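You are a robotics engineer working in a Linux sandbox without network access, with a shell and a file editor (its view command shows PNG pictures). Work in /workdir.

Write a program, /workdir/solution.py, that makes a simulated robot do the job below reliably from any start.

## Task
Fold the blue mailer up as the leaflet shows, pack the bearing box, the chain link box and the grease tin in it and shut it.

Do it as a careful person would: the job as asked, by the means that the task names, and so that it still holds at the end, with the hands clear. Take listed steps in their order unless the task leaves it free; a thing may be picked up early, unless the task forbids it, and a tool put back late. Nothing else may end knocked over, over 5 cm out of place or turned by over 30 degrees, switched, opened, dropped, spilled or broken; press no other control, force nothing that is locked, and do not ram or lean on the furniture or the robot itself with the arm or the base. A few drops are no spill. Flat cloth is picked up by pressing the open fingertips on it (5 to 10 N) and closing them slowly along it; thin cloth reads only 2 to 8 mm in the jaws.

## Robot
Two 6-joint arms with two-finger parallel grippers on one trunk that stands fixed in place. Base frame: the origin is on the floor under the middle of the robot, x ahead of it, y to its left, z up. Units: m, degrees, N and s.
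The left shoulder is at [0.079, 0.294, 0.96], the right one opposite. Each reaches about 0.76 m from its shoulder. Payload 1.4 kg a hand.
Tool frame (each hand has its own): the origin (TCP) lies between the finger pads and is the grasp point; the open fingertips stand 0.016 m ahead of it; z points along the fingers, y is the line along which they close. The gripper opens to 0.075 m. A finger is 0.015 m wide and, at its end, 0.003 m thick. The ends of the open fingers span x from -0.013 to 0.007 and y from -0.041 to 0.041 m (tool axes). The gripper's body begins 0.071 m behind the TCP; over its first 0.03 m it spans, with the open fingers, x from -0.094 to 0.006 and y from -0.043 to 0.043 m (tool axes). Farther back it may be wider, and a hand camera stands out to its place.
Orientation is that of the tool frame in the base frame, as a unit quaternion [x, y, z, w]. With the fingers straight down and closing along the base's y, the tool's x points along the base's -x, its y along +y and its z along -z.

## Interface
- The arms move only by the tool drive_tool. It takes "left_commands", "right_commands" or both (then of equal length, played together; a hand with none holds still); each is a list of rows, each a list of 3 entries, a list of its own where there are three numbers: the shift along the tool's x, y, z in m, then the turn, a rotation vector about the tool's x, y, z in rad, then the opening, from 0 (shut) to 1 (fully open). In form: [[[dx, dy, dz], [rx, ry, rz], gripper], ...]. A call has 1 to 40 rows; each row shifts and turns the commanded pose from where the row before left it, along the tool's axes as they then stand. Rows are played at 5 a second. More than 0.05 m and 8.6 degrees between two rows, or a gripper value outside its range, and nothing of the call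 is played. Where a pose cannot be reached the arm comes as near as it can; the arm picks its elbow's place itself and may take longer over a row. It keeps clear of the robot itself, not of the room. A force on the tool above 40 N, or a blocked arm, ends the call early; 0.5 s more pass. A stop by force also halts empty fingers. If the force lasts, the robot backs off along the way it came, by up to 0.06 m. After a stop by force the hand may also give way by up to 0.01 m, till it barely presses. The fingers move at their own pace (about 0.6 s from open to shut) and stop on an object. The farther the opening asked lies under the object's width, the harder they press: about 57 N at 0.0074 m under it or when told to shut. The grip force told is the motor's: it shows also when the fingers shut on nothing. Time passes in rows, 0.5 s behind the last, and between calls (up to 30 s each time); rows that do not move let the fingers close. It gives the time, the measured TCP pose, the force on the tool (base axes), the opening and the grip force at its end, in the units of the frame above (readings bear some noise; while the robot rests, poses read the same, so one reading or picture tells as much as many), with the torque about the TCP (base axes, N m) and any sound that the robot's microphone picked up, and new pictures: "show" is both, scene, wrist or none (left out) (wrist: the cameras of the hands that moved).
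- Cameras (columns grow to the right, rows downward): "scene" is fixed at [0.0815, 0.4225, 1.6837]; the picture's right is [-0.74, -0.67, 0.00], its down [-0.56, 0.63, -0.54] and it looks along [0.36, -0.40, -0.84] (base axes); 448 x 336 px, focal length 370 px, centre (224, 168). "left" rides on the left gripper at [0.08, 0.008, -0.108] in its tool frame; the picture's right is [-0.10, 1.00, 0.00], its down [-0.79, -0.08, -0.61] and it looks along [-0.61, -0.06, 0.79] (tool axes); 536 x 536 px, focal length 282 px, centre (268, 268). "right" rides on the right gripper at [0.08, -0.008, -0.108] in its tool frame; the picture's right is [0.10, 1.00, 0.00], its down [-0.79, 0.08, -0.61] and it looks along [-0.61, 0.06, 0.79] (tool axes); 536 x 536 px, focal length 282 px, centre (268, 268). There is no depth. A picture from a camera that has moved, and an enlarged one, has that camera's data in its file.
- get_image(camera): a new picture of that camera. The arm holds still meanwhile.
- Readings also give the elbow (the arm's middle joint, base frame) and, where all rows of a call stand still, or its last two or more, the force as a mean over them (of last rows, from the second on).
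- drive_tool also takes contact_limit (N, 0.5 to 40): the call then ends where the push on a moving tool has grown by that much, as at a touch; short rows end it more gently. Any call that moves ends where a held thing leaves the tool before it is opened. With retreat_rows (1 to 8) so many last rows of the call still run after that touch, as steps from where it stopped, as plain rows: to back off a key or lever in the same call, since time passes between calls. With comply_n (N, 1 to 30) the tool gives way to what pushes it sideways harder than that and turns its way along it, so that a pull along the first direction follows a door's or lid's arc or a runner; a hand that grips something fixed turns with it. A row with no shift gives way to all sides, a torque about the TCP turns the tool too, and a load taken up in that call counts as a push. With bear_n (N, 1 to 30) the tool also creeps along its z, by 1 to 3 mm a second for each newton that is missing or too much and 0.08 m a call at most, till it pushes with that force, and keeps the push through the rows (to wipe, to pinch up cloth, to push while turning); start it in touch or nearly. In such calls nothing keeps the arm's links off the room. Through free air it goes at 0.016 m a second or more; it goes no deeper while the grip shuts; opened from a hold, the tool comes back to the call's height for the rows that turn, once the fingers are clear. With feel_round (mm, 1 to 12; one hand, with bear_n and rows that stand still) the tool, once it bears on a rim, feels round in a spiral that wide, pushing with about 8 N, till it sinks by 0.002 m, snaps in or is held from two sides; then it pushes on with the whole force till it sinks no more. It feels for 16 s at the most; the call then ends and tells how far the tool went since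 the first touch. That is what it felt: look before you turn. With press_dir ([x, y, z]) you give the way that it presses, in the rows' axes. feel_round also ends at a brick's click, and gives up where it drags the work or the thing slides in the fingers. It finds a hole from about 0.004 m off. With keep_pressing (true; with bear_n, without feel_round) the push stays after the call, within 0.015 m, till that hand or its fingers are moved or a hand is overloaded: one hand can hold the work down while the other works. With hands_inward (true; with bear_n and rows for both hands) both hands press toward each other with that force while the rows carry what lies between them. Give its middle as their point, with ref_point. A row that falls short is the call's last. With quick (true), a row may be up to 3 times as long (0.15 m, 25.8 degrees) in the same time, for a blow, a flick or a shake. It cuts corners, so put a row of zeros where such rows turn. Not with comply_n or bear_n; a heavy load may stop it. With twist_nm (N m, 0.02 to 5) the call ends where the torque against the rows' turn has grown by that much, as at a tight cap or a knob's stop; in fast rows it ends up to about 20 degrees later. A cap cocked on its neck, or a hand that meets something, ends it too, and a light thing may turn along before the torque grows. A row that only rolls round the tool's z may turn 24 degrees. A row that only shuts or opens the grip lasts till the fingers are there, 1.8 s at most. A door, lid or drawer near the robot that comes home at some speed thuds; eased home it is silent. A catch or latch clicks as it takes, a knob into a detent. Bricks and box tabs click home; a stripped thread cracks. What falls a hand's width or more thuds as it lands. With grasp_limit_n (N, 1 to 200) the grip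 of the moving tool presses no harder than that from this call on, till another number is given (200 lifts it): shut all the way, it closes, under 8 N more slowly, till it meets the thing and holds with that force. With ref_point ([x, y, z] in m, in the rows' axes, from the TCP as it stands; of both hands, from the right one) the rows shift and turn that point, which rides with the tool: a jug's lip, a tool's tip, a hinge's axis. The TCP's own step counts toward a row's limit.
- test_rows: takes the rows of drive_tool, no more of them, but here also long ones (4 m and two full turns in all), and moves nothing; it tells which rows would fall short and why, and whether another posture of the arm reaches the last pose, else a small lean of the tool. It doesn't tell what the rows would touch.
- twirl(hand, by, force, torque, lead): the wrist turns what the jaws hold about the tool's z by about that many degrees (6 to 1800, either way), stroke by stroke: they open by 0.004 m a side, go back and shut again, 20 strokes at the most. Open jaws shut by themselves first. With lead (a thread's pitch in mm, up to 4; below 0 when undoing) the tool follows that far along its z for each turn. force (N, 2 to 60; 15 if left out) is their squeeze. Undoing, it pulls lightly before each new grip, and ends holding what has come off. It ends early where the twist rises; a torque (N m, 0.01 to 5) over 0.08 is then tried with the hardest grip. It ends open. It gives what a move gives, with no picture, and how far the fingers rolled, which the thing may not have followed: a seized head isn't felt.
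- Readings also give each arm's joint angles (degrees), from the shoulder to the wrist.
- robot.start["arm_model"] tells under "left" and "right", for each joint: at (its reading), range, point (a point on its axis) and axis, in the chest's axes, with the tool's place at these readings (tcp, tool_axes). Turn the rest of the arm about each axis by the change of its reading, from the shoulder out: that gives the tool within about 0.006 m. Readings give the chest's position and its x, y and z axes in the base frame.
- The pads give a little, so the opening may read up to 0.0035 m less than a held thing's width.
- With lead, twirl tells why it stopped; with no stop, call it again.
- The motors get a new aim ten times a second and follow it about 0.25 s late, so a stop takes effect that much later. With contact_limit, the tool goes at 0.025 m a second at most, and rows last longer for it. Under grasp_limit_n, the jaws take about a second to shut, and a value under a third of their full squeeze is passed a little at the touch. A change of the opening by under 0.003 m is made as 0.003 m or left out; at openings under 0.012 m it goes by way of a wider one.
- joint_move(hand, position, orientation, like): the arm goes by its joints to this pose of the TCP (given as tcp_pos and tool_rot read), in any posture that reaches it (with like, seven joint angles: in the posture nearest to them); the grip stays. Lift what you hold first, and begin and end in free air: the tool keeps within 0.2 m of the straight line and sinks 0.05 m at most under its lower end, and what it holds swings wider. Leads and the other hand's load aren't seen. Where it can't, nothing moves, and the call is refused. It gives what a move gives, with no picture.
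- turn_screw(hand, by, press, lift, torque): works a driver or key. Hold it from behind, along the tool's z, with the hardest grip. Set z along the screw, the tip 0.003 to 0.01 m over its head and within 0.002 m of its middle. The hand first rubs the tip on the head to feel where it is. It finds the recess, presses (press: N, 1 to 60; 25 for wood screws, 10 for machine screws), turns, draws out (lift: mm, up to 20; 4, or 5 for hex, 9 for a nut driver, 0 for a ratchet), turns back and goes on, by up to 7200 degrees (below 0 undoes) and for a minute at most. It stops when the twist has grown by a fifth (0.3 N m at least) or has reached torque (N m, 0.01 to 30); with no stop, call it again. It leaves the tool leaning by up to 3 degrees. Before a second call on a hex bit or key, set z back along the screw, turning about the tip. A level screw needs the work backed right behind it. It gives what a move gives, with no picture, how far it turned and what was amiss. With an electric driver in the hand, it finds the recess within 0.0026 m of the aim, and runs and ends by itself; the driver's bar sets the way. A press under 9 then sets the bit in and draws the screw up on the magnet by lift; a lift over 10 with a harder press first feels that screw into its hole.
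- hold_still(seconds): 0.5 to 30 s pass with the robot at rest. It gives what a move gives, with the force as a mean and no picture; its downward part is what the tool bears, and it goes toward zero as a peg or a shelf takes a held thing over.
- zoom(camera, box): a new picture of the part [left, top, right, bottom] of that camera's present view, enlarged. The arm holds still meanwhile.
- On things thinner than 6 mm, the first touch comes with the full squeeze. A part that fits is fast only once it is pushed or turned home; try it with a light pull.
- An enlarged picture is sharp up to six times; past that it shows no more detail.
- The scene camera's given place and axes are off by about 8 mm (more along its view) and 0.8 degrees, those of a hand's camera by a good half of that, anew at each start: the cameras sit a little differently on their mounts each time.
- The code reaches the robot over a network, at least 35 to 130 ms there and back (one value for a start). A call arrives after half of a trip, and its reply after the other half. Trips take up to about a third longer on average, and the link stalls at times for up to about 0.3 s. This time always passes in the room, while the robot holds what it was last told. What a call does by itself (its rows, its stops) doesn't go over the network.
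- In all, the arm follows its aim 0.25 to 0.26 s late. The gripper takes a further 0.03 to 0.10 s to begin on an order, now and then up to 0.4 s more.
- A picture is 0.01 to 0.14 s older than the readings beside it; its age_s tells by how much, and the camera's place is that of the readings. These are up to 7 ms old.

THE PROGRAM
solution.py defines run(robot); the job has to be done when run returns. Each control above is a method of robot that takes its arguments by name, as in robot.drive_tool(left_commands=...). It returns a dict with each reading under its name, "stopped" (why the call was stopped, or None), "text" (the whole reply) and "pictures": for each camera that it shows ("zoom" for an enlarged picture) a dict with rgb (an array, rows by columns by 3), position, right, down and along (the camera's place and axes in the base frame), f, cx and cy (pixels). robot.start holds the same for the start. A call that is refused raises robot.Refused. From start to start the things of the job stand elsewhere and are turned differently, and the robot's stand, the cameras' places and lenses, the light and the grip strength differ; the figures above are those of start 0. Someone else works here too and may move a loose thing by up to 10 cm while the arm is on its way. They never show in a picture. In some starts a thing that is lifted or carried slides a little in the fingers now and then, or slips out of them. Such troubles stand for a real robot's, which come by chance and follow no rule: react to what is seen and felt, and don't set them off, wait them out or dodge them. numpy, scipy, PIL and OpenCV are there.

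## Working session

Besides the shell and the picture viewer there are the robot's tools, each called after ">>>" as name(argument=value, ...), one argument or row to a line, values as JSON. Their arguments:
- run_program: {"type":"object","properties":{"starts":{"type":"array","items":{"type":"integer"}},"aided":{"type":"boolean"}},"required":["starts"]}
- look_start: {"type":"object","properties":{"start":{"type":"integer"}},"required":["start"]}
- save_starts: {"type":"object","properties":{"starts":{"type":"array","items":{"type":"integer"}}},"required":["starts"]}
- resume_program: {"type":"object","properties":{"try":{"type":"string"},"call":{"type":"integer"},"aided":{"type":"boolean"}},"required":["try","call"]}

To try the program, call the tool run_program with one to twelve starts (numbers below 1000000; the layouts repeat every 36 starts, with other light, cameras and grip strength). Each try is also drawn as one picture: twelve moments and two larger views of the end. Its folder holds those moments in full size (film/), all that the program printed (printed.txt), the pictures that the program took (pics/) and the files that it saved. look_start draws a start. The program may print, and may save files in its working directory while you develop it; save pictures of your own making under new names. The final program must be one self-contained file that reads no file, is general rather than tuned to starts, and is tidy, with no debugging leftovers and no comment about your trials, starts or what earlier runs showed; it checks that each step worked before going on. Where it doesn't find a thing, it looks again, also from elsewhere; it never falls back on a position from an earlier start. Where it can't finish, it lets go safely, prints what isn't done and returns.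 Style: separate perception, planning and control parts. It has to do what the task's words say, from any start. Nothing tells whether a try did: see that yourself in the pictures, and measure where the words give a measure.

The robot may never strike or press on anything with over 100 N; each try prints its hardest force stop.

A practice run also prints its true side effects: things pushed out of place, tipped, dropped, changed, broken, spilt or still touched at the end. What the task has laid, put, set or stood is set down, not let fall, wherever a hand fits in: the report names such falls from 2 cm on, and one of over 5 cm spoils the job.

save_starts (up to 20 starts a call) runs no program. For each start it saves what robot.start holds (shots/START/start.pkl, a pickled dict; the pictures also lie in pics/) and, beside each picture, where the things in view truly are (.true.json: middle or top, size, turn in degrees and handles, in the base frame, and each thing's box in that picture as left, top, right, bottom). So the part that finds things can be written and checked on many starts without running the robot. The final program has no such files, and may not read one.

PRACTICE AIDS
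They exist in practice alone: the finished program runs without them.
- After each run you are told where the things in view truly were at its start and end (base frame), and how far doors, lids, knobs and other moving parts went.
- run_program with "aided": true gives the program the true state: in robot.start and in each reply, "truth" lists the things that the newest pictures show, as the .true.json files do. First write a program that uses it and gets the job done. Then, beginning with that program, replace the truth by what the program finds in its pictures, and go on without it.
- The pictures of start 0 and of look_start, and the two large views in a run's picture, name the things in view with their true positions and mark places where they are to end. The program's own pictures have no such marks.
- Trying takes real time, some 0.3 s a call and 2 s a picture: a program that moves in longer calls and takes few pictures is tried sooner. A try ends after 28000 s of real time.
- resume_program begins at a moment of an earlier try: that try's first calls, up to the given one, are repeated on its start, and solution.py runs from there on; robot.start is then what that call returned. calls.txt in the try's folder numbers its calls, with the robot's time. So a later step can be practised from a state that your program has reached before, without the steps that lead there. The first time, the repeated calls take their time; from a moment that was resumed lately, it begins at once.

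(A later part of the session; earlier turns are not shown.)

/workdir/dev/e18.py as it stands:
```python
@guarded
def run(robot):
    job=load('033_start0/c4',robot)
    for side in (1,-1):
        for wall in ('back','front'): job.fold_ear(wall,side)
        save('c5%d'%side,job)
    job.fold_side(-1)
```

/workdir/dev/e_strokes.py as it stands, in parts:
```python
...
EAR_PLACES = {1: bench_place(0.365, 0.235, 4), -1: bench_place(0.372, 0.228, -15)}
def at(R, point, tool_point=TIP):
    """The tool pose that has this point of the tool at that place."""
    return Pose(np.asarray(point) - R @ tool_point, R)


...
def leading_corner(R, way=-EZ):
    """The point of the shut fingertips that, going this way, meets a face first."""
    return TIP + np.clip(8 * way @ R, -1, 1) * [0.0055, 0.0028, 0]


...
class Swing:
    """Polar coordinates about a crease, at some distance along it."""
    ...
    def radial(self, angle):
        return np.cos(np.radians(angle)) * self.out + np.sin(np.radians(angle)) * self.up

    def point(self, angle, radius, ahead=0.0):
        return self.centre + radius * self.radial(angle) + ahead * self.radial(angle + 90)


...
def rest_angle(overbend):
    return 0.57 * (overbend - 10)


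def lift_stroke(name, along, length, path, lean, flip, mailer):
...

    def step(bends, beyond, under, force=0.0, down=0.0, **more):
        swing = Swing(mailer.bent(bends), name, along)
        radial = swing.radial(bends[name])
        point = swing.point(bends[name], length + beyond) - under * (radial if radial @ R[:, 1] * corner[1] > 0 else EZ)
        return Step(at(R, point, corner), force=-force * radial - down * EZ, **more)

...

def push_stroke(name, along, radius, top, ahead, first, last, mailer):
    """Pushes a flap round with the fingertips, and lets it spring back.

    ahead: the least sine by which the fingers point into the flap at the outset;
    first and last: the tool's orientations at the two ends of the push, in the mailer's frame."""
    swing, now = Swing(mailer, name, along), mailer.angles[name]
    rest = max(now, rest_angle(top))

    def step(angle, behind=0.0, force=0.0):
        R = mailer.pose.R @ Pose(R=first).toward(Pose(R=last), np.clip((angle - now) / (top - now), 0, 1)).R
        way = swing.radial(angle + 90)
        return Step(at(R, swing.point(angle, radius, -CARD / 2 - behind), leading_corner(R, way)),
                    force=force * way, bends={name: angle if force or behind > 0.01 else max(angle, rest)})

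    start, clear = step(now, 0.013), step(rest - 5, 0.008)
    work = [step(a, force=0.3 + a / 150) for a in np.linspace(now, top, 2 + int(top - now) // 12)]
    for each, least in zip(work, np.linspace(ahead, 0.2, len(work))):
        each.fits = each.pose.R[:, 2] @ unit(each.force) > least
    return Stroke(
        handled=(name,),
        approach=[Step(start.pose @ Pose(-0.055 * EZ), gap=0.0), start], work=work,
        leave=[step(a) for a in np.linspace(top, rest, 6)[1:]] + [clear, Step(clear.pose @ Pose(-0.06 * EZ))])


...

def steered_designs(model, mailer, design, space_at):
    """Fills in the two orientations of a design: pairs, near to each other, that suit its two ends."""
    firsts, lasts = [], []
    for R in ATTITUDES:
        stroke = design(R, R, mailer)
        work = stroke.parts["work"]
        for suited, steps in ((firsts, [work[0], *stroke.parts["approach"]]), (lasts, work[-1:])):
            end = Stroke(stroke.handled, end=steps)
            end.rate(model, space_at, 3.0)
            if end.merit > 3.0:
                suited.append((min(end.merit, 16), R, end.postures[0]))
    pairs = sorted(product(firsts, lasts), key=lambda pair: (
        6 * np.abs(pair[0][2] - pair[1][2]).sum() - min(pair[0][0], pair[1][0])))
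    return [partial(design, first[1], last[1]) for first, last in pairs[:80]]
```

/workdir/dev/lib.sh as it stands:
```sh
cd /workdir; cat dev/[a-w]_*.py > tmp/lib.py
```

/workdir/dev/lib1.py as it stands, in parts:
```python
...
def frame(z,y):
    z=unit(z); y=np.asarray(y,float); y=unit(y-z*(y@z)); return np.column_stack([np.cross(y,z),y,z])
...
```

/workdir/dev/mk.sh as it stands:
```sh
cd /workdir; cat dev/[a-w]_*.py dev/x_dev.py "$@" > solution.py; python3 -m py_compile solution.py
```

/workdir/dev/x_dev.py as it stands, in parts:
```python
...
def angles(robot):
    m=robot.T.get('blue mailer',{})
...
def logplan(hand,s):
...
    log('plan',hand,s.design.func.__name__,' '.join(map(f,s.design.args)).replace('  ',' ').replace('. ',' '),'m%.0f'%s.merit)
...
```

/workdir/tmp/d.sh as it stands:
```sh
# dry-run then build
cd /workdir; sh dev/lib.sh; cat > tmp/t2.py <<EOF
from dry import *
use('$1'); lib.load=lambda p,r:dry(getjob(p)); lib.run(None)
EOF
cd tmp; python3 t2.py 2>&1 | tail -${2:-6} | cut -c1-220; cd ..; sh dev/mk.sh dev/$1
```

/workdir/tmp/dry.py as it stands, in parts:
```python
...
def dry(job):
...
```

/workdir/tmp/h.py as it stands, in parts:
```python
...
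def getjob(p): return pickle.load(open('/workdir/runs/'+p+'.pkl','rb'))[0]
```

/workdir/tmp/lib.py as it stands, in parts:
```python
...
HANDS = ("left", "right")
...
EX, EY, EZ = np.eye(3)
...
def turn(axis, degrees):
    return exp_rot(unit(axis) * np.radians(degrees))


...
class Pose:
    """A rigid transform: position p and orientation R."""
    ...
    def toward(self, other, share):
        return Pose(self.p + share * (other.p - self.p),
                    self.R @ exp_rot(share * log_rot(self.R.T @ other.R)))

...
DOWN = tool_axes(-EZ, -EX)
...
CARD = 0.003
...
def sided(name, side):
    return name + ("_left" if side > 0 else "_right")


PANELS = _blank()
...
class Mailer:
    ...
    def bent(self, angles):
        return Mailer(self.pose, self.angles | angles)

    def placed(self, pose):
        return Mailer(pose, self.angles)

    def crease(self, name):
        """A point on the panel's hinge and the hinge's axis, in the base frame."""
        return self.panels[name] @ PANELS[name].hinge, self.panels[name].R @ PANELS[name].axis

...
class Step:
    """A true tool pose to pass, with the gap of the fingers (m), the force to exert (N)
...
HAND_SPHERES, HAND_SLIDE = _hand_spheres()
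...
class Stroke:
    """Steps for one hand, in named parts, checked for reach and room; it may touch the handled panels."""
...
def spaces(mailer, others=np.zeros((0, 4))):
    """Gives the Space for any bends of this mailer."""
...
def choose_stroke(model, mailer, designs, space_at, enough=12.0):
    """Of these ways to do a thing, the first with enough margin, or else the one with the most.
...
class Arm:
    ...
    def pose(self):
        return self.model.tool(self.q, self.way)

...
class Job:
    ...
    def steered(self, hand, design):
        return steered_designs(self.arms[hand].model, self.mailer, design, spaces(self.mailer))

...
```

```bash
cd /workdir; cat dev/f_ctl.py dev/g_job.py dev/x_dev.py; cat tmp/dry.py tmp/h.py
```

```text
# =============================================================================
# Control
# =============================================================================

ROW_TIME = 0.2


class Arm:
    """One arm's state, and the rows that make its soft joints follow a path."""

    def __init__(self, start, hand):
        self.hand, self.model = hand, ArmModel(start, hand)
        self.chain = self.model.chain
        self.q = joint_reading(start, hand)
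        self.aim, self.command = self.q.copy(), self.q.copy()
        self.way, self.force = np.zeros(6), np.zeros(3)
        self.gap = min(FULL_GAP, start[hand + "_finger_gap"])
        self.trim = np.zeros((2, 6))

    def pose(self):
        return self.model.tool(self.q, self.way)

    def goal(self):
        return self.model.tool(self.aim, self.way)

    def camera(self):
        return self.model.camera(self.q, self.way)

    def spheres(self):
        """The room that the arm takes, both where it is and where it is told to be."""
        return np.vstack([arm_spheres(self.model, q, self.gap) for q in (self.aim, self.command)])

    def lag(self):
        """How far each joint trails its command, for the way it last went."""
        load = np.abs(self.chain.weight_torque(self.aim))
        friction = np.radians([0.33, 0.4, 0.7, 0.5, 0.6, 0.6] + load * [0, 0.09, 0.02, 0.7, 0.7, 0])
        forward = (1 + self.way) / 2
        return self.way * friction + forward * self.trim[1] + (1 - forward) * self.trim[0]

    def learn_lag(self):
        """Takes most of what the resting arm is short of its aim into the lag."""
        self.trim += (0.5 + 0.25 * np.array([-self.way, self.way])) * np.clip(self.aim - self.q, -0.012, 0.012)

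    def row_counts(self, steps, speed):
        counts, pose = [], self.goal()
        for step in steps:
            distance, angle = pose.gap(step.pose)
            pace, pose = (step.speed or speed) * ROW_TIME, step.pose
            counts.append(int(max(1, np.ceil(max(distance / pace, angle / min(7.0, pace * 400)) - 0.02))))
        return counts

    def track(self, steps, speed, counts=None):
        """Joint aims, gaps and forces, one for each row, along straight lines through the steps."""
        out, q, pose, gap, force = [], self.aim, self.goal(), self.gap, self.force
        for step, count in zip(steps, self.row_counts(steps, speed) if counts is None else counts):
            new_gap = gap if step.gap is None else step.gap
            for k in np.arange(1, count + 1) / count:
                q, miss = self.model.solve(pose.toward(step.pose, k), q, self.way, margin=np.radians(1.5))
                if miss > 0.002:
                    raise JobFailed(f"the {self.hand} arm cannot reach {np.round(step.pose.p, 3)}")
                out.append((q, gap + k * (new_gap - gap), force + k * (step.force - force)))
            pose, gap, force = step.pose, new_gap, step.force
        return out

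    def joint_track(self, postures, gap=None):
        out, q = [], self.aim
        for posture in postures:
            travel = self.chain.forward(q)[0].gap(self.chain.forward(posture)[0])[0]
            count = int(max(1, np.ceil(max(np.degrees(np.abs(posture - q)).max() / 7, travel / 0.035))))
            out += [(q + (posture - q) * k / count, self.gap if gap is None else gap, np.zeros(3))
                    for k in range(1, count + 1)]
            q = posture
        return out

    def advance(self, aim, gap, force):
        """The command that brings the joints to this aim against their friction."""
        change = aim - self.aim
        self.way = np.where(np.abs(change) > np.radians(0.04), np.sign(change),
                            np.clip(self.way + change / np.radians(0.04), -1, 1))
        self.aim, self.gap, self.force = aim, gap, force
        self.trim *= np.exp(-np.abs(change).max())
        return self.clamp(aim + self.lag() + self.chain.lead(aim, force))

    def clamp(self, q):
        return np.clip(q, self.chain.limits[:, 0] + 0.004, self.chain.limits[:, 1] - 0.004)

    def rows_needed(self, command):
        distance, angle = self.chain.forward(self.command)[0].gap(self.chain.forward(command)[0])
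        return int(max(1, np.ceil(max(distance / 0.046, angle / 8.2))))

    def rows_to(self, command, count):
        first, last = self.chain.forward(self.command)[0], self.chain.forward(command)[0]
        rows, before = [], first
        for k in range(1, count + 1):
            pose = first.toward(last, k / count)
            change = before.inverse() @ pose
            rows.append([change.p.tolist(), log_rot(change.R).tolist(), float(np.clip(self.gap / FULL_GAP, 0, 1))])
            before = pose
        self.command = command
        return rows


class Body:
    """Both arms and the cameras, behind the robot's calls."""

    def __init__(self, robot):
        self.robot, self.reply = robot, robot.start
        self.arms = {hand: Arm(robot.start, hand) for hand in HANDS}

    def _read(self, reply):
        self.reply = reply
        for hand, arm in self.arms.items():
            if hand + "_joint angles" in reply:
                arm.q = joint_reading(reply, hand)
        return reply

    def _play(self, rows, **options):
        count = len(next(iter(rows.values())))
        for first in range(0, count, 40):
            commands = {hand + "_commands": r[first:first + 40] for hand, r in rows.items()}
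            reply = self._read(self.robot.drive_tool(**commands, **options))
            if reply["stopped"] or "out of reach" in reply["text"]:
                for hand in rows:
                    self._start_afresh(self.arms[hand])
                raise JobFailed(reply["stopped"] or [l for l in reply["text"].split("\n") if "out of reach" in l][0])

    @staticmethod
    def _start_afresh(arm):
        arm.aim, arm.command = arm.q.copy(), arm.q.copy()
        arm.way, arm.force = np.zeros(6), np.zeros(3)

    def follow(self, tracks, rest=1, **options):
        """Plays the arms' tracks together; the shorter one holds still at its end."""
        rows = {hand: [] for hand in tracks}
        for k in range(max(len(track) for track in tracks.values()) + rest):
            commands = {hand: self.arms[hand].advance(*track[k]) if k < len(track) else self.arms[hand].command
                        for hand, track in tracks.items()}
            count = max(self.arms[hand].rows_needed(command) for hand, command in commands.items())
            for hand, command in commands.items():
                rows[hand] += self.arms[hand].rows_to(command, count)
        self._play(rows, **options)

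    def move(self, hand, steps, speed=0.04, **options):
        """One hand goes through its steps; if the other holds the work down, it leans against the push."""
        tracks, holder = {hand: self.arms[hand].track(steps, speed)}, self.arms[other(hand)]
        if holder.force.any() and any(force.any() for _, _, force in tracks[hand]) or holder.force[:2].any():
            tracks[holder.hand] = [(holder.aim, holder.gap, bracing(force, holder.force[2]))
                                   for _, _, force in tracks[hand]]
        self.follow(tracks, **options)

    def move_both(self, steps, speed=0.04, **options):
        """Both hands go through their steps, keeping pace with each other."""
        counts = np.max([self.arms[hand].row_counts(steps[hand], speed) for hand in HANDS], 0)
        self.follow({hand: self.arms[hand].track(steps[hand], speed, counts) for hand in HANDS}, **options)

    def settle(self, hand, within=0.003):
        """Nudges the joints that have stuck well short of their aim or slid past it."""
        arm = self.arms[hand]
        for _ in range(2):
            arm.learn_lag()
            if arm.pose().gap(arm.goal())[0] < within:
                break
            error = arm.aim - arm.q
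            log('      settle',np.round(np.degrees(error),2),'%.1f'%(arm.pose().gap(arm.goal())[0]*1e3))
            arm.way = np.where(error * arm.way > 0, np.sign(error), 0.6 * np.sign(error) * (np.abs(error) > 0.003))
            self.follow({hand: [(arm.aim, arm.gap, arm.force)]}, rest=2)

    def look(self, hand):
        picture = self.robot.get_image(camera=hand)["pictures"][hand]
        blockers = [arm_spheres(arm.model, arm.q, arm.gap) for arm in self.arms.values()]
        return View(picture, self.arms[hand].camera(), np.vstack(blockers))


# =============================================================================
# The job
# =============================================================================

class Job:
    def __init__(self, robot):
        self.body = Body(robot)
        self.arms = self.body.arms
        self.mailer = None
        self.chance = np.random.default_rng(0)

    # ---- moving about ----

    def space(self, hand):
        return Space(self.mailer.cloud(), self.arms[other(hand)].spheres())

    def go(self, hand, posture, gap=None, rest=1):
        """Takes an arm through free space to a posture."""
        arm = self.arms[hand]
        route = find_route(arm.model, arm.aim, posture, max(arm.gap, gap or 0.0), self.space(hand))
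        self.body.follow({hand: arm.joint_track(route, gap)}, rest=rest)
        if rest > 2:
            arm.learn_lag()

    def let_go(self, hand):
        """Takes the pressure off a hand that holds the mailer down, and lifts it."""
        arm = self.arms[hand]
        if arm.force.any():
            pose = arm.goal()
            self.body.move(hand, [Step(pose, force=arm.force / 2), Step(pose), Step(pose.shifted(0.04 * EZ))], rest=4)

    def park(self, hand):
        self.let_go(hand)
        self.go(hand, PARKED)

    def plan(self, hand, designs, others=np.zeros((0, 4))):
        stroke = choose_stroke(self.arms[hand].model, self.mailer, designs, spaces(self.mailer, others))
        if stroke is None:
            raise JobFailed(f"the {hand} hand has no room to work")
        logplan(hand, stroke)
        return stroke

    def hold_down(self, hand, spots, force, work):
        """Presses the mailer on the bench, out of the way of the other hand's stroke."""
        arm = self.arms[hand]
        states = {tuple(step.bends.items()) for step in work.steps() if step.bends}
        card = np.vstack([self.mailer.bent(dict(bends)).cloud() for bends in states | {()}])
        space = Space(card, work.swept())
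        push = max((step.force for step in work.steps()), key=lambda force: np.linalg.norm(force[:2]))
        if arm.force.any() and not push[:2].any() and space.clearance(arm.spheres(), touching=True) > 0.002:
            return
        stroke = choose_stroke(arm.model, self.mailer, press_designs(hand, spots, force, 0.06, push=push), lambda *_: space)
        if stroke is None:
            raise JobFailed(f"the {hand} hand has no room to hold the mailer down")
        log('hold', hand, stroke.design.args[1:3], '%.1f' % stroke.merit)
        self.let_go(hand)
        if sphere_distances(stroke.swept(), self.arms[other(hand)].spheres()).min() < 0.03:
            self.park(other(hand))
        self.go(hand, stroke.postures[0], 0.06)
        self.body.move(hand, stroke.parts["approach"], rest=2)
        self.body.settle(hand, 0.005)
        self.body.move(hand, stroke.parts["press"])

    def perform(self, hand, stroke, watch):
        """Goes to the stroke's beginning, looks again, and does it as the mailer then stands."""
        self.let_go(hand)
        self.go(hand, stroke.postures[0], stroke.steps()[0].gap, rest=4)
        self.observe({name: 3 for name in watch}, [hand], insist=False)
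        stroke = stroke.design(self.mailer)
        for name, steps in stroke.parts.items():
            self.body.move(hand, steps, rest={"leave": 4, "approach": 2}.get(name, 1))
            if name == "approach":
                self.body.settle(hand)
            if name not in ('approach', 'release', 'leave'): log('   ', name, err(self.body, hand))
        self.mailer = self.mailer.bent([step.bends for step in stroke.steps() if step.bends][-1])
        self.observe(watch, mover=hand)

    # ---- the flat blank ----

    def calibrate(self):
        blank = locate_flat_blank([View(p) for p in self.body.reply["pictures"].values()], BENCH + CARD)
        self.mailer = Mailer(blank)
        calibration = Calibration({hand: arm.model for hand, arm in self.arms.items()}, BENCH + CARD)
        calibration.new_stay(blank)
        for hand in HANDS:
            arm, views = self.arms[hand], []
            self.park(other(hand))
            for posture in survey_postures(arm.model, hand, self.mailer.pose, 8, self.chance):
                self.go(hand, posture, FULL_GAP, rest=4)
                views.append(self.body.look(hand))
                fit = fit_flat_blank(views[-1], calibration.blank().inverse() @ views[-1].pose)
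                if fit is None:
                    log('nofit')
                    continue
                calibration.add(hand, arm.q.copy(), arm.way.copy(), *fit)
                calibration.solve()
                self.mailer = Mailer(calibration.blank())
            tips = find_fingertips(views, arm.model.mount)
            if tips is not None:
                calibration.tips[hand] = views[0], tips
            log(hand, tips is not None, np.round(calibration.solve(), 1))
        self.mailer = Mailer(calibration.blank())

    def observe(self, spread=None, hands=HANDS, mover=None, insist=True):
        """Fits the mailer to new pictures; while it is in doubt, the mover looks from elsewhere."""
        spread = {name: 2.5 for name, angle in self.mailer.angles.items() if abs(angle) > 5} | (spread or {})
        views = {hand: self.body.look(hand) for hand in hands}
        for attempt in range(3):
            seen = track_mailer(list(views.values()), self.mailer, spread)
            if seen.unsure(spread) and mover:
                wide = {name: 40 for name in seen.unsure(spread) if spread.get(name, 0) > 6}
                seen = max(seen, track_mailer(list(views.values()), self.mailer, spread | wide), key=lambda s: s.merit)
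            unsure = seen.unsure(spread)
            report(self, list(views.values()), seen, spread)
            if not unsure or mover is None or attempt == 2:
                break
            posture = viewing_posture(self.arms[mover].model, mover, views[mover], self.mailer,
                                      [name for name in unsure if name != "floor"], self.space(mover), self.chance)
            if posture is not None:
                self.go(mover, posture, rest=4)
                views[attempt] = self.body.look(mover)
        if insist or "floor" not in unsure:
            self.mailer = seen.mailer

    def drag(self, goal):
        """Both hands press on the mailer and slide it to the goal."""
        strokes, taken = {}, np.zeros((0, 4))
        for hand in HANDS[::-1]:
            strokes[hand] = self.plan(hand, press_designs(hand, drag_spots(hand, self.mailer), 8, goal=goal), taken)
            taken = strokes[hand].spheres[0]
        for hand in HANDS:
            self.let_go(hand)
        for hand, stroke in strokes.items():
            self.go(hand, stroke.postures[0], 0.0, rest=4)
        self.observe()
        for part in ("approach", "press"):
            self.body.move_both({hand: stroke.design(self.mailer).parts[part] for hand, stroke in strokes.items()})
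        for _ in range(4):
            distance, angle = self.mailer.pose.gap(goal)
            if distance < 0.004 and angle < 1.5:
                break
            self.body.move_both({hand: drag_steps(self.arms[hand].goal(), stroke.design.args[1], 8, self.mailer.pose, goal)
                                 for hand, stroke in strokes.items()}, rest=3)
            self.mailer = self.mailer.placed(goal)
            self.observe()
        for hand in HANDS:
            self.let_go(hand)

    def place(self, goal):
        for _ in range(4):
            distance, angle = self.mailer.pose.gap(goal)
            if distance < 0.01 and angle < 3:
                return
            self.drag(self.mailer.pose.toward(goal, min(1.0, 35 / max(angle, 1))))
        raise JobFailed("the mailer would not slide into place")

    # ---- the front and the back wall ----

    def lift_ear(self, wall):
        ear, outward = sided("ear_" + wall, 1), 1 if wall == "back" else -1
        stroke = self.plan("left", ear_lifts(wall))
        self.hold_down("right", [(x, -185) for x in (16 * outward, 0, 16)], 14, stroke)
        self.perform("left", stroke, {ear: 15})

    def first_feasible(self, hand, groups, enough=4.0):
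        """The best stroke of the first group of designs that has one with enough margin, or None."""
        space_at = spaces(self.mailer)
        for designs in groups:
            stroke = choose_stroke(self.arms[hand].model, self.mailer, designs, space_at)
            if stroke is not None and stroke.merit > enough:
                logplan(hand, stroke)
                return stroke
        raise JobFailed(f"the {hand} hand has no room to work")

    def steered(self, hand, design):
        return steered_designs(self.arms[hand].model, self.mailer, design, spaces(self.mailer))

    def raise_wall(self, wall):
        ear = sided("ear_" + wall, 1)
        self.place(WALL_PLACES[wall])
        for _ in range(8):
            now, ear_now = self.mailer.angles[wall], self.mailer.angles[ear]
            if now > 76:
                return
            if now < 12 and ear_now < 25:
                self.lift_ear(wall)
                continue
            if wall == "front" and now > 35 and ear_now < 22:
                groups = [[partial(tip_over_stroke, wall, along, 0.0626, 168, tilt, flip)
                           for tilt in (8, 16) for flip in (1, -1)] for along in (-0.03, 0.02)]
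            else:
                groups = [designs for top, designs in carry_plans(wall) if rest_angle(top) > now - 5]
            stroke = self.first_feasible("left", groups)
            self.hold_down("right", [(0, -190), (16, -190)], 14, stroke)
            self.perform("left", stroke, {wall: 8, ear: 15, sided("ear_" + wall, -1): 6})
            save('w%d' % self.body.robot.n, self)
        raise JobFailed(f"the {wall} wall would not stand up")

    def fold_ear(self, wall, side):
        ear, hand = sided("ear_" + wall, side), HANDS[side < 0]
        for _ in range(3):
            self.place(EAR_PLACES[side])
            lower, ahead = -0.017 * np.sign(self.mailer.crease(ear)[1][2]), 0.25 if wall == "front" else -0.15
            stroke = self.first_feasible(hand, (self.steered(hand, partial(push_stroke, ear, lower, 0.044, top, ahead))
                                                for top in (156, 145, 134)))
            self.hold_down(other(hand), [(0, -190 * side), (16, -190 * side)], 14, stroke)
            self.perform(hand, stroke, {wall: 4, ear: 15})
            if self.mailer.angles[ear] > 62:
                return
        raise JobFailed(f"the {ear} would not fold in")

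    # ---- the side walls ----

    def fold_side(self, side):
        hand = HANDS[side < 0]
        creases = list(curled(side, 0, 0))
        spots = [(0, -190 * side), (16, -190 * side)]
        stroke = self.first_feasible(hand, [side_lifts(side)])
        self.hold_down(other(hand), spots, 14, stroke)
        self.perform(hand, stroke, dict(zip(creases, (10, 5, 10))))
        save('s%d' % self.body.robot.n, self)
        stroke = self.first_feasible(hand, [roll_designs(side)])
        self.hold_down(other(hand), spots, 14, stroke)
        self.perform(hand, stroke, dict(zip(creases, (10, 5, 10))))


import pickle, time, os, sys, types, traceback
np.set_printoptions(precision=4, suppress=True, linewidth=200)
def log(*a):
    open('log.txt','a').write(' '.join(str(x) for x in a)+'\n')
class Counted:
    def __init__(s,robot,n=0): s._r=robot; s.n=n; s.start=robot.start; s.Refused=robot.Refused; s.T={}; s.t=0; s._up(robot.start); s.A=true_angles(s); s.M=None
    def _up(s,r):
        s.t=r.get('time_s',s.t)
        if r.get('truth'): s.T=s.T|{t['name'].replace('blue mailer ',''):t for t in r['truth']}
    def __getattr__(s,k):
        if k.startswith('_'): raise AttributeError(k)
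        f=getattr(s._r,k)
        def g(**kw):
            s.n+=1; r=f(**kw)
            if k=='drive_tool' and r.get('truth'): s.T={}
            s._up(r)
            if k=='drive_tool':
                A=true_angles(s); ch=[f"{short(n)}={v:.0f}" for n,v in sorted(A.items()) if abs(v-s.A.get(n,v))>2.5]
                s.A|={n:v for n,v in A.items() if abs(v-s.A.get(n,999))>2.5}
                m=s.T.get('blue mailer')
                if m and (s.M is None or np.abs((np.r_[m['centre'],m['yaw']/400,m['tilt']/400]-s.M)).max()>.0035):
                    s.M=np.r_[m['centre'],m['yaw']/400,m['tilt']/400]; ch.append(f"M={m['centre']} {m['yaw']+90} t{m['tilt']}")
                if ch: log(f'      #{s.n}',*ch)
            snd=[l for l in r.get('text','').split('\n') if 'sound' in l.lower() or 'click' in l.lower()]
            if snd: log('   SOUND',s.n,snd,[k for k in r if 'sound' in k or 'hear' in k])
            return r
        return g
TN={'front wall':'front','back wall':'back','lid':'lid','tuck flap':'tuck'}
for _s in ('left','right'):
    for _a,_b in (('front ear','ear_front'),('back ear','ear_back'),('outer wall','outer'),('wall top','top'),('inner wall','inner'),('lid wing','wing')): TN[_s+' '+_a]=_b+'_'+_s
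def short(n): return n.replace('_left','L').replace('_right','R').replace('ear_front','ef').replace('ear_back','eb')
def true_angles(robot): return {TN.get(k,k):t['now'] for k,t in robot.T.items() if 'now' in t}
def angles(robot):
    m=robot.T.get('blue mailer',{})
    return f"#{robot.n} M={m.get('centre',[0]*3)[:2]} {m.get('yaw',-90)+90:.0f} "+' '.join(f"{short(k)}={v:.0f}" for k,v in sorted(true_angles(robot).items()) if abs(v)>0.6)
def logplan(hand,s):
    f=lambda a:('z%s x%s'%(np.round(a[:,2],1),np.round(a[:,0],1)) if a.ndim==2 else str(np.round(a,3))) if isinstance(a,np.ndarray) else str(round(a,3) if isinstance(a,float) else '' if isinstance(a,list) else a)
    log('plan',hand,s.design.func.__name__,' '.join(map(f,s.design.args)).replace('  ',' ').replace('. ',' '),'m%.0f'%s.merit)
def err(body,h):
    a=body.arms[h]; return f"err {np.round((a.pose().p-a.goal().p)*1e3).astype(int)} F {np.round(body.reply[h+'_force']).astype(int)}"
def report(job,views,seen,spread):
    r=job.body.robot; M=seen.mailer; T=true_angles(r)
    log(f"  see#{r.n}",np.round(M.pose.p[:2],3),'%.1f'%heading(M.pose.R[:,0]),'s%.2f/%d'%(seen.share(),len(seen.shown)),*[f"{short(n)}={M.angles[n]:.0f}"+(f"({T[n]:.0f})" if abs(T.get(n,M.angles[n])-M.angles[n])>2 else '') for n in spread if spread[n]>3 or abs(T.get(n,M.angles[n])-M.angles[n])>2],seen.unsure(spread) or '')
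    _reg(); pickle.dump(([(dict(rgb=v.rgb,f=v.f,cx=v.centre[0],cy=v.centre[1]),v.pose.p,v.pose.R,v.blockers) for v in views],M.pose.p,M.pose.R,M.angles,r.T),open(f'see{r.n:03d}.pkl','wb'))
def _reg():
    m=types.ModuleType('<run_path>'); m.__dict__.update(globals()); sys.modules['<run_path>']=m
def save(name,job):
    _reg(); body=job.body; r,rep=body.robot,body.reply; body.robot=None; body.reply=None
    pickle.dump((job,r.n),open(name+'.pkl','wb')); body.robot,body.reply=r,rep; log('CHECKPOINT',name,r.n,'t',r.t)
def load(path,robot):
    _reg(); job,n=pickle.load(open('/workdir/runs/'+path+'.pkl','rb')); job.body.robot=Counted(robot,n); job.body.reply=robot.start
    for a in job.arms.values(): a.__dict__.setdefault('trim',np.zeros((2,6)))
    job.__dict__.setdefault('chance',np.random.default_rng(0))
    return job
def guarded(f):
    def run(robot):
        try: f(robot)
        except Exception as e: log("EXC",repr(e)[:600],[(f.name,f.lineno) for f in traceback.extract_tb(e.__traceback__)][2:])
    return run
from h import *
import lib
def dry(job):
    for a in job.arms.values(): a.__dict__.setdefault('trim',np.zeros((2,6)))
    job.__dict__.setdefault('chance',np.random.default_rng(0))
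    class R:
        n=0; T={}; t=0
        def drive_tool(s,**k): s.n+=1; return dict(stopped=None,text='')
    job.body.robot=R(); job.body.reply={'left_force':0,'right_force':0}
    lib.Job.observe=lambda *a,**k:None; lib.Body.settle=lambda *a,**k:None; lib.Arm.learn_lag=lambda *a:None
    lib.save=lambda *a:None; lib.err=lambda *a:''; lib.angles=lambda *a:''; lib.guarded=lambda f:f
    lib.log=lambda *a: None if str(a[0]).startswith('  ') else print(*a)
    return job
lib.guarded=lambda f:f
exec('def logplan'+open('/workdir/dev/x_dev.py').read().split('def logplan')[1].split('def err')[0],lib.__dict__)
def use(f): exec(open('/workdir/dev/'+f).read(),lib.__dict__)
def why(job,hand,design,others=np.zeros((0,4)),thr=14):
    model=job.arms[hand].model; s=design(job.mailer); q=None; gap=0; bends={}; out=[]
    for part,steps in s.parts.items():
      for k,st in enumerate(steps):
        q2=find_posture(model,st.pose,q)
        if q2 is None:
            qq,miss=model.solve(st.pose,q if q is not None else np.r_[0,.6,1.5,1,1.5,0]); out.append(f'{part}{k}:IK{np.degrees(qq).round().astype(int).tolist()}'); q=qq; continue
        q=q2; gap=gap if st.gap is None else st.gap; bends=st.bends or bends
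        S=arm_spheres(model,q,gap); B=job.mailer.bent(bends); n=len(HAND_SPHERES)
        best=min(((cKDTree(B.panels[nm]@p.cloud).query(S[FINGER_END:,:3])[0]-.0015-S[FINGER_END:,3]).min(),nm,int((cKDTree(B.panels[nm]@p.cloud).query(S[FINGER_END:,:3])[0]-S[FINGER_END:,3]).argmin())+FINGER_END) for nm,p in PANELS.items() if nm not in s.handled)
        nm=lambda i:str((HAND_SPHERES[i,:3]*1e3).round().astype(int).tolist()).replace(' ','') if i<n else f'link{i-n}'
        rc=room_clearance(S); rc[:FINGER_END]=3*rc[:FINGER_END]+.012
        lim=np.degrees(np.minimum(q-model.chain.limits[:,0],model.chain.limits[:,1]-q)); lim[2]=(np.degrees(q[2])-22)/1.5
        oc=sphere_distances(S,others)-Space.ARM_MARGIN
        c=[(best[0]*1e3+6,best[1]+nm(best[2])),(rc.min()*1e3+6,'room'+nm(rc.argmin())),(lim.min(),f'j{lim.argmin()}'),(oc.min()*1e3+6,'arm'+nm(oc.argmin()))]
        out+=[f'{part}{k}:{w}={v:.0f}' for v,w in c if v<thr]
    seen=set(); out=[o for o in out if not (o.split(':')[1] in seen or seen.add(o.split(':')[1]))]
    print(design.args,' '.join(out))
import sys,pickle,types
sys.path.insert(0,'/workdir/tmp')
import lib
from lib import *
np.set_printoptions(precision=4, suppress=True, linewidth=200)
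sys.modules['<run_path>']=lib
lib.log=print
def getjob(p): return pickle.load(open('/workdir/runs/'+p+'.pkl','rb'))[0]
```

View /workdir/start0/pics/000_scene.png

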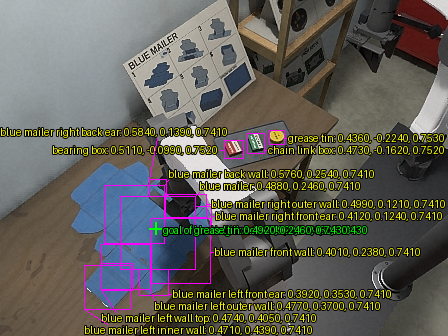

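```bash
cd /workdir; python3 - <<'E'
import re
p='dev/e_strokes.py'; s=open(p).read()
s=s.replace("""    for each, least in zip(work, np.linspace(ahead, 0.2, len(work))):
""","""    for each, least in zip(work, np.interp(np.linspace(0, 1, len(work)), (0, 0.5, 1), (ahead, -0.25, 0.1))):
""")
open(p,'w').write(s)
E
cat > tmp/t.py <<'E'
from dry import *
job=dry(getjob('033_start0/c4'))
for side in (1,-1):
  job.mailer=job.mailer.placed(EAR_PLACES[side]); hand=HANDS[side<0]
  ear=sided('ear_front',side)
  for lower,radius in ((0.017,0.044),(0.010,0.044),(0.0,0.044)):
   for ahead in (0.25,0.0,-0.2):
    for top in (156,134):
      d=partial(push_stroke, ear, -lower*np.sign(job.mailer.crease(ear)[1][2]), radius, top, ahead)
      ds=job.steered(hand,d)
      s=choose_stroke(job.arms[hand].model,job.mailer,ds,spaces(job.mailer))
      print(side,lower,ahead,top,len(ds),s and round(s.merit,1))
      if s: logplan(hand,s)
E
cd tmp; sh ../dev/lib.sh; time python3 t.py
```

```text
1 0.017 0.25 156 45 3.6Traceback (most recent call last):
  File "/workdir/tmp/t.py", line 13, in <module>
    if s: logplan(hand,s)
          ^^^^^^^
NameError: name 'logplan' is not defined

real	0m2.093s
user	0m2.219s
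sys	0m0.044s
```

```bash
cd /workdir/tmp; sed -i 's/if s: logplan/if s: lib.logplan/' t.py; time python3 t.py
```

```text
1 0.017 0.25 156 45 3.6
plan left push_stroke ear_front_left 0.017 0.044 156 0.25 z[ 0.4 0.2 -0.9] x[-0.2 -0.9 -0.4] z[ 0.1 -0.2 -1 ] x[-0.3 -0.9 0.2] m4
1 0.017 0.25 134 53 3.6
plan left push_stroke ear_front_left 0.017 0.044 134 0.25 z[ 0.4 0.2 -0.9] x[-0.2 -0.9 -0.4] z[ 0.1 -0.2 -1 ] x[-0.3 -0.9 0.2] m4
1 0.017 0.0 156 80 16.4
plan left push_stroke ear_front_left 0.017 0.044 156 0.0 z[ 0.3 0 -1 ] x[-0 -1 -0.] z[ 0.1 -0.2 -1 ] x[-0.3 -0.9 0.2] m16
1 0.017 0.0 134 80 23.8
plan left push_stroke ear_front_left 0.017 0.044 134 0.0 z[ 0.2 -0.4 -0.9] x[-0.3 -0.9 0.4] z[ 0.3 -0.6 -0.7] x[-0.5 -0.8 0.5] m24
1 0.017 -0.2 156 80 15.4
plan left push_stroke ear_front_left 0.017 0.044 156 -0.2 z[ 0 0 -1.] x[-0.7 -0.7 0 ] z[ 0.1 -0.2 -1 ] x[-0.9 -0.5 -0 ] m15
1 0.017 -0.2 134 80 16.0
plan left push_stroke ear_front_left 0.017 0.044 134 -0.2 z[ 0 0 -1.] x[-0.7 -0.7 0 ] z[ 0.1 -0.2 -1 ] x[-0.9 -0.5 -0 ] m16
1 0.01 0.25 156 80 5.6
plan left push_stroke ear_front_left 0.01 0.044 156 0.25 z[ 0.4 0.7 -0.6] x[-0.3 -0.5 -0.8] z[-0 -0.7 -0.7] x[-1 0 -0.] m6
1 0.01 0.25 134 80 6.3
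plan left push_stroke ear_front_left 0.01 0.044 134 0.25 z[ 0.4 0.7 -0.6] x[-0.3 -0.5 -0.8] z[ 0.3 -0.6 -0.7] x[-0.9 -0.4 -0 ] m6
1 0.01 0.0 156 80 16.7
plan left push_stroke ear_front_left 0.01 0.044 156 0.0 z[ 0.3 -0.6 -0.7] x[-0.5 -0.8 0.5] z[-0 -0.7 -0.7] x[-0.7 -0.5 0.5] m17
1 0.01 0.0 134 80 23.8
plan left push_stroke ear_front_left 0.01 0.044 134 0.0 z[ 0.2 -0.4 -0.9] x[-0.3 -0.9 0.4] z[ 0.3 -0.6 -0.7] x[-0.5 -0.8 0.5] m24
1 0.01 -0.2 156 80 18.2
plan left push_stroke ear_front_left 0.01 0.044 156 -0.2 z[ 0 0 -1.] x[-0.7 -0.7 0 ] z[ 0.1 -0.2 -1 ] x[-0.9 -0.5 -0 ] m18
1 0.01 -0.2 134 80 18.8
plan left push_stroke ear_front_left 0.01 0.044 134 -0.2 z[ 0 0 -1.] x[-0.7 -0.7 0 ] z[ 0.1 -0.2 -1 ] x[-0.9 -0.5 -0 ] m19
1 0.0 0.25 156 80 8.9
plan left push_stroke ear_front_left 0.0 0.044 156 0.25 z[ 0.4 0.7 -0.6] x[-0.3 -0.5 -0.8] z[ 0.3 -0.6 -0.7] x[-0.9 -0.4 -0 ] m9
1 0.0 0.25 134 80 8.9
plan left push_stroke ear_front_left 0.0 0.044 134 0.25 z[ 0.4 0.7 -0.6] x[-0.3 -0.5 -0.8] z[ 0.5 -0.5 -0.7] x[-0.7 -0.7 -0 ] m9
1 0.0 0.0 156 80 22.8
plan left push_stroke ear_front_left 0.0 0.044 156 0.0 z[ 0.3 -0.6 -0.7] x[-0.5 -0.8 0.5] z[-0 -0.7 -0.7] x[-0.7 -0.5 0.5] m23
1 0.0 0.0 134 80 24.2
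plan left push_stroke ear_front_left 0.0 0.044 134 0.0 z[ 0.2 -0.4 -0.9] x[-0.3 -0.9 0.4] z[ 0.3 -0.6 -0.7] x[-0.5 -0.8 0.5] m24
1 0.0 -0.2 156 80 22.3
plan left push_stroke ear_front_left 0.0 0.044 156 -0.2 z[ 0 0 -1.] x[-0.7 -0.7 0 ] z[ 0.1 -0.2 -1 ] x[-0.9 -0.5 -0 ] m22
1 0.0 -0.2 134 80 17.7
plan left push_stroke ear_front_left 0.0 0.044 134 -0.2 z[ 0 0 -1.] x[-0.7 0.7 0 ] z[ 0.1 -0.2 -1 ] x[-0.5 0.8 -0.3] m18
-1 0.017 0.25 156 0 None
-1 0.017 0.25 134 0 None
-1 0.017 0.0 156 0 None
-1 0.017 0.0 134 0 None
-1 0.017 -0.2 156 80 15.3
plan right push_stroke ear_front_right -0.017 0.044 156 -0.2 z[ 0  0.5 -0.9] x[-0 -0.9 -0.5] z[ 0  0.7 -0.7] x[-0 -0.7 -0.7] m15
-1 0.017 -0.2 134 80 25.5
plan right push_stroke ear_front_right -0.017 0.044 134 -0.2 z[ 0  0.5 -0.9] x[-0 -0.9 -0.5] z[ 0  0.7 -0.7] x[-0 -0.7 -0.7] m26
-1 0.01 0.25 156 0 None
-1 0.01 0.25 134 0 None
-1 0.01 0.0 156 31 6.0
plan right push_stroke ear_front_right -0.01 0.044 156 0.0 z[ 0.3 0 -1 ] x[-0 -1 -0.] z[-0.2 0.4 -0.9] x[-0.3 -0.9 -0.4] m6
-1 0.01 0.0 134 43 6.0
plan right push_stroke ear_front_right -0.01 0.044 134 0.0 z[ 0.3 0 -1 ] x[-0 -1 -0.] z[ 0.1 0.2 -1 ] x[ 0.3 -0.9 -0.2] m6
-1 0.01 -0.2 156 80 16.7
plan right push_stroke ear_front_right -0.01 0.044 156 -0.2 z[ 0  0.5 -0.9] x[-0 -0.9 -0.5] z[ 0  0.7 -0.7] x[-0 -0.7 -0.7] m17
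-1 0.01 -0.2 134 80 17.8
plan right push_stroke ear_front_right -0.01 0.044 134 -0.2 z[ 0.1 0.2 -1 ] x[ 0.3 -0.9 -0.2] z[ 0.2 0.4 -0.9] x[ 0.3 -0.9 -0.4] m18
-1 0.0 0.25 156 0 None
-1 0.0 0.25 134 0 None
-1 0.0 0.0 156 34 12.3
plan right push_stroke ear_front_right -0.0 0.044 156 0.0 z[ 0.3 0 -1 ] x[-0 -1 -0.] z[-0.2 0.4 -0.9] x[-0.3 -0.9 -0.4] m12
-1 0.0 0.0 134 49 12.3
plan right push_stroke ear_front_right -0.0 0.044 134 0.0 z[ 0.3 0 -1 ] x[-0 -1 -0.] z[-0.2 0.4 -0.9] x[-0.3 -0.9 -0.4] m12
-1 0.0 -0.2 156 80 19.0
plan right push_stroke ear_front_right -0.0 0.044 156 -0.2 z[ 0  0.5 -0.9] x[-0 -0.9 -0.5] z[ 0  0.7 -0.7] x[-0 -0.7 -0.7] m19
-1 0.0 -0.2 134 80 21.0
plan right push_stroke ear_front_right -0.0 0.044 134 -0.2 z[ 0.1 0.2 -1 ] x[ 0.3 -0.9 -0.2] z[ 0.2 0.4 -0.9] x[ 0.3 -0.9 -0.4] m21
real	1m1.073s
user	1m1.183s
sys	0m0.080s
```

```bash
cd /workdir; python3 - <<'E'
p='dev/e_strokes.py'; s=open(p).read()
a=s.index('def push_stroke'); b=s.index('def steered_designs')
s=s[:a]+'''def push_stroke(name, along, radius, top, lever, first, last, mailer):
    """Pushes a flap round with the fingertips, and lets it spring back.

    lever: no part of the fingers may touch it nearer to its crease than this;
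    first and last: the tool's orientations at the two ends of the push, in the mailer's frame."""
    swing, now = Swing(mailer, name, along), mailer.angles[name]
    rest = max(now, rest_angle(top))
    extent = (PANELS[name].outline - PANELS[name].hinge) @ PANELS[name].axis - along

    def step(angle, behind=0.0, force=0.0):
        R = mailer.pose.R @ Pose(R=first).toward(Pose(R=last), np.clip((angle - now) / (top - now), 0, 1)).R
        way = swing.radial(angle + 90)
        step = Step(at(R, swing.point(angle, radius, -CARD / 2 - behind), leading_corner(R, way)),
                    force=force * way, bends={name: angle if force or behind > 0.01 else max(angle, rest)})
        centres, radii = step.pose @ HAND_SPHERES[:, :3] - swing.centre, HAND_SPHERES[:, 3]
        out, height = centres @ swing.radial(angle), centres @ swing.axis
        step.fits = not force or not np.any((out < lever) & (out > 0) & (centres @ way + radii > -CARD / 2)
                                            & (height > extent.min() - radii / 2) & (height < extent.max() + radii / 2))
        return step

    start, clear = step(now, 0.013), step(rest - 5, 0.008)
    return Stroke(
        handled=(name,),
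        approach=[Step(start.pose @ Pose(-0.055 * EZ), gap=0.0), start],
        work=[step(a, force=0.3 + a / 150) for a in np.linspace(now, top, 2 + int(top - now) // 12)],
        leave=[step(a) for a in np.linspace(top, rest, 6)[1:]] + [clear, Step(clear.pose @ Pose(-0.06 * EZ))])


ATTITUDES = [turn(EZ, bearing) @ turn(EY, -lean) @ turn(EZ, roll) @ DOWN
             for lean, bearings in ((0, 1), (15, 6), (30, 12), (42, 16), (54, 18))
             for bearing in np.arange(bearings) * 360 / bearings for roll in range(0, 360, 30)]


'''+s[b:]
open(p,'w').write(s)
E
cat > tmp/t.py <<'E'
from dry import *
import time
job=dry(getjob('033_start0/c4'))
for side in (1,-1):
 for wall in ('front','back'):
  job.mailer=job.mailer.placed(EAR_PLACES[side]); hand=HANDS[side<0]
  ear=sided('ear_'+wall,side)
  for lower,lever in ((0.012,0.03),(0.0,0.03),(0.012,0.02)):
      t=time.time();top=156
      d=partial(push_stroke, ear, -lower*np.sign(job.mailer.crease(ear)[1][2]), 0.044, top, lever)
      ds=job.steered(hand,d)
      s=choose_stroke(job.arms[hand].model,job.mailer,ds,spaces(job.mailer))
      if s: lib.logplan(hand,s)
      else: print(ear,lower,lever,len(ds),'none')
print(time.time()-t)
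E
cd tmp; sh ../dev/lib.sh; time python3 t.py
```

```text
plan left push_stroke ear_front_left 0.012 0.044 156 0.03 z[ 0.1 -0.2 -1 ] x[-0 -1  0.2] z[ 0.1 -0.2 -1 ] x[-0.5 -0.9 0.1] m19
plan left push_stroke ear_front_left 0.0 0.044 156 0.03 z[ 0.1 0.2 -1 ] x[-0.5 -0.8 -0.3] z[ 0.3 0 -1 ] x[-0.5 -0.9 -0.1] m17
plan left push_stroke ear_front_left 0.012 0.044 156 0.02 z[-0.1 0.2 -1 ] x[-0.5 -0.9 -0.1] z[ 0 0 -1.] x[-0.5 -0.9 0 ] m13
plan left push_stroke ear_back_left -0.012 0.044 156 0.03 z[ 0.5 0 -0.9] x[-0 -1 -0.] z[ 0.4 -0.3 -0.9] x[-0.1 -1  0.2] m26
plan left push_stroke ear_back_left -0.0 0.044 156 0.03 z[ 0.5 0 -0.9] x[-0 -1 -0.] z[ 0.4 -0.3 -0.9] x[-0.1 -1  0.2] m27
plan left push_stroke ear_back_left -0.012 0.044 156 0.02 z[ 0.5 0 -0.9] x[-0 -1 -0.] z[ 0.4 -0.3 -0.9] x[-0.1 -1  0.2] m26
plan right push_stroke ear_front_right -0.012 0.044 156 0.03 z[ 0  0.5 -0.9] x[-0 -0.9 -0.5] z[ 0  0.7 -0.7] x[-0 -0.7 -0.7] m16
plan right push_stroke ear_front_right -0.0 0.044 156 0.03 z[-0.1 0.2 -1 ] x[-0.5 -0.9 -0.1] z[ 0  0.5 -0.9] x[-0.5 -0.7 -0.4] m25
plan right push_stroke ear_front_right -0.012 0.044 156 0.02 z[-0.1 0.2 -1 ] x[-0.5 -0.9 -0.1] z[ 0  0.5 -0.9] x[-0.5 -0.7 -0.4] m20
plan right push_stroke ear_back_right 0.012 0.044 156 0.03 z[ 0.3 0.6 -0.7] x[ 0.7 -0.7 -0.3] z[ 0.1 0.8 -0.6] x[ 0.8 -0.4 -0.4] m22
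plan right push_stroke ear_back_right 0.0 0.044 156 0.03 z[ 0.3 0.6 -0.7] x[ 0.7 -0.7 -0.3] z[ 0.1 0.8 -0.6] x[ 0.8 -0.4 -0.4] m21
plan right push_stroke ear_back_right 0.012 0.044 156 0.02 z[ 0.3 0.6 -0.7] x[ 0.7 -0.7 -0.3] z[ 0.1 0.8 -0.6] x[ 0.8 -0.4 -0.4] m22
4.982376575469971
real	0m52.438s
user	0m52.398s
sys	0m0.064s
```

```bash
cd /workdir; python3 - <<'E'
p='dev/g_job.py'; s=open(p).read()
s=s.replace("""            lower, ahead = -0.017 * np.sign(self.mailer.crease(ear)[1][2]), 0.25 if wall == "front" else -0.15
""","""            lower = -0.012 * np.sign(self.mailer.crease(ear)[1][2])
""").replace("lower, 0.044, top, ahead))","lower, 0.044, top, 0.03))")
open(p,'w').write(s)
E
sh tmp/d.sh e18.py 30
```

```text
plan right press_stroke right [ 0  -0.185 0  ] (15, 0, 0) 8 m26
plan left press_stroke left [0  0.185 0  ] (0, 0, 0) 8 m28
plan left push_stroke ear_back_left -0.012 0.044 156 0.03 z[ 0.5 0 -0.9] x[-0 -1 -0.] z[ 0.4 -0.3 -0.9] x[-0.1 -1  0.2] m26
hold right (array([ 0.  , -0.19,  0.  ]), (15, 0, 0)) 23.4
plan left push_stroke ear_front_left 0.012 0.044 156 0.03 z[ 0.1 -0.2 -1 ] x[-0 -1  0.2] z[ 0.1 -0.2 -1 ] x[-0.5 -0.9 0.1] m19
hold right (array([ 0.  , -0.19,  0.  ]), (15, 0, 0)) 23.4
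plan right press_stroke right [ 0.02 -0.185 0  ] (15, 0, 0) 8 m15
plan left press_stroke left [0  0.185 0  ] (0, 50, 0) 8 m20
plan right push_stroke ear_back_right 0.012 0.044 156 0.03 z[ 0.3 0.6 -0.7] x[ 0.7 -0.7 -0.3] z[ 0.1 0.8 -0.6] x[ 0.8 -0.4 -0.4] m22
hold left (array([0.  , 0.19, 0.  ]), (0, 0, 0)) 28.5
plan right push_stroke ear_front_right -0.012 0.044 156 0.03 z[ 0  0.5 -0.9] x[-0 -0.9 -0.5] z[ 0  0.7 -0.7] x[-0 -0.7 -0.7] m16
hold left (array([0.  , 0.19, 0.  ]), (0, 0, 0)) 28.5
Traceback (most recent call last):
  File "/workdir/tmp/t2.py", line 2, in <module>
    use('e18.py'); lib.load=lambda p,r:dry(getjob(p)); lib.run(None)
                                                       ~~~~~~~^^^^^^
  File "<string>", line 7, in run
  File "/workdir/tmp/lib.py", line 1769, in fold_side
    stroke = self.first_feasible(hand, [side_lifts(side)])
  File "/workdir/tmp/lib.py", line 1720, in first_feasible
    stroke = choose_stroke(self.arms[hand].model, self.mailer, designs, space_at)
  File "/workdir/tmp/lib.py", line 999, in choose_stroke
    stroke = design(mailer)
  File "/workdir/tmp/lib.py", line 1189, in lift_stroke
    clear = step(rest | {name: rest[name] - 10}, 0.014, 0, bends=rest)
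TypeError: lift_stroke.<locals>.step() got multiple values for argument 'bends'
```

```bash
cd /workdir; python3 - <<'E'
p='dev/e_strokes.py'; s=open(p).read()
s=s.replace("""    def step(bends, beyond, under, force=0.0, down=0.0, **more):
        swing = Swing(mailer.bent(bends), name, along)
        radial = swing.radial(bends[name])
        point = swing.point(bends[name], length + beyond)""","""    def step(shape, beyond, under, force=0.0, down=0.0, **more):
        swing = Swing(mailer.bent(shape), name, along)
        radial = swing.radial(shape[name])
        point = swing.point(shape[name], length + beyond)""")
open(p,'w').write(s)
E
sh tmp/d.sh e18.py 6
```

```text
  File "<string>", line 7, in run
  File "/workdir/tmp/lib.py", line 1769, in fold_side
    stroke = self.first_feasible(hand, [side_lifts(side)])
  File "/workdir/tmp/lib.py", line 1724, in first_feasible
    raise JobFailed(f"the {hand} hand has no room to work")
lib.JobFailed: the right hand has no room to work
```

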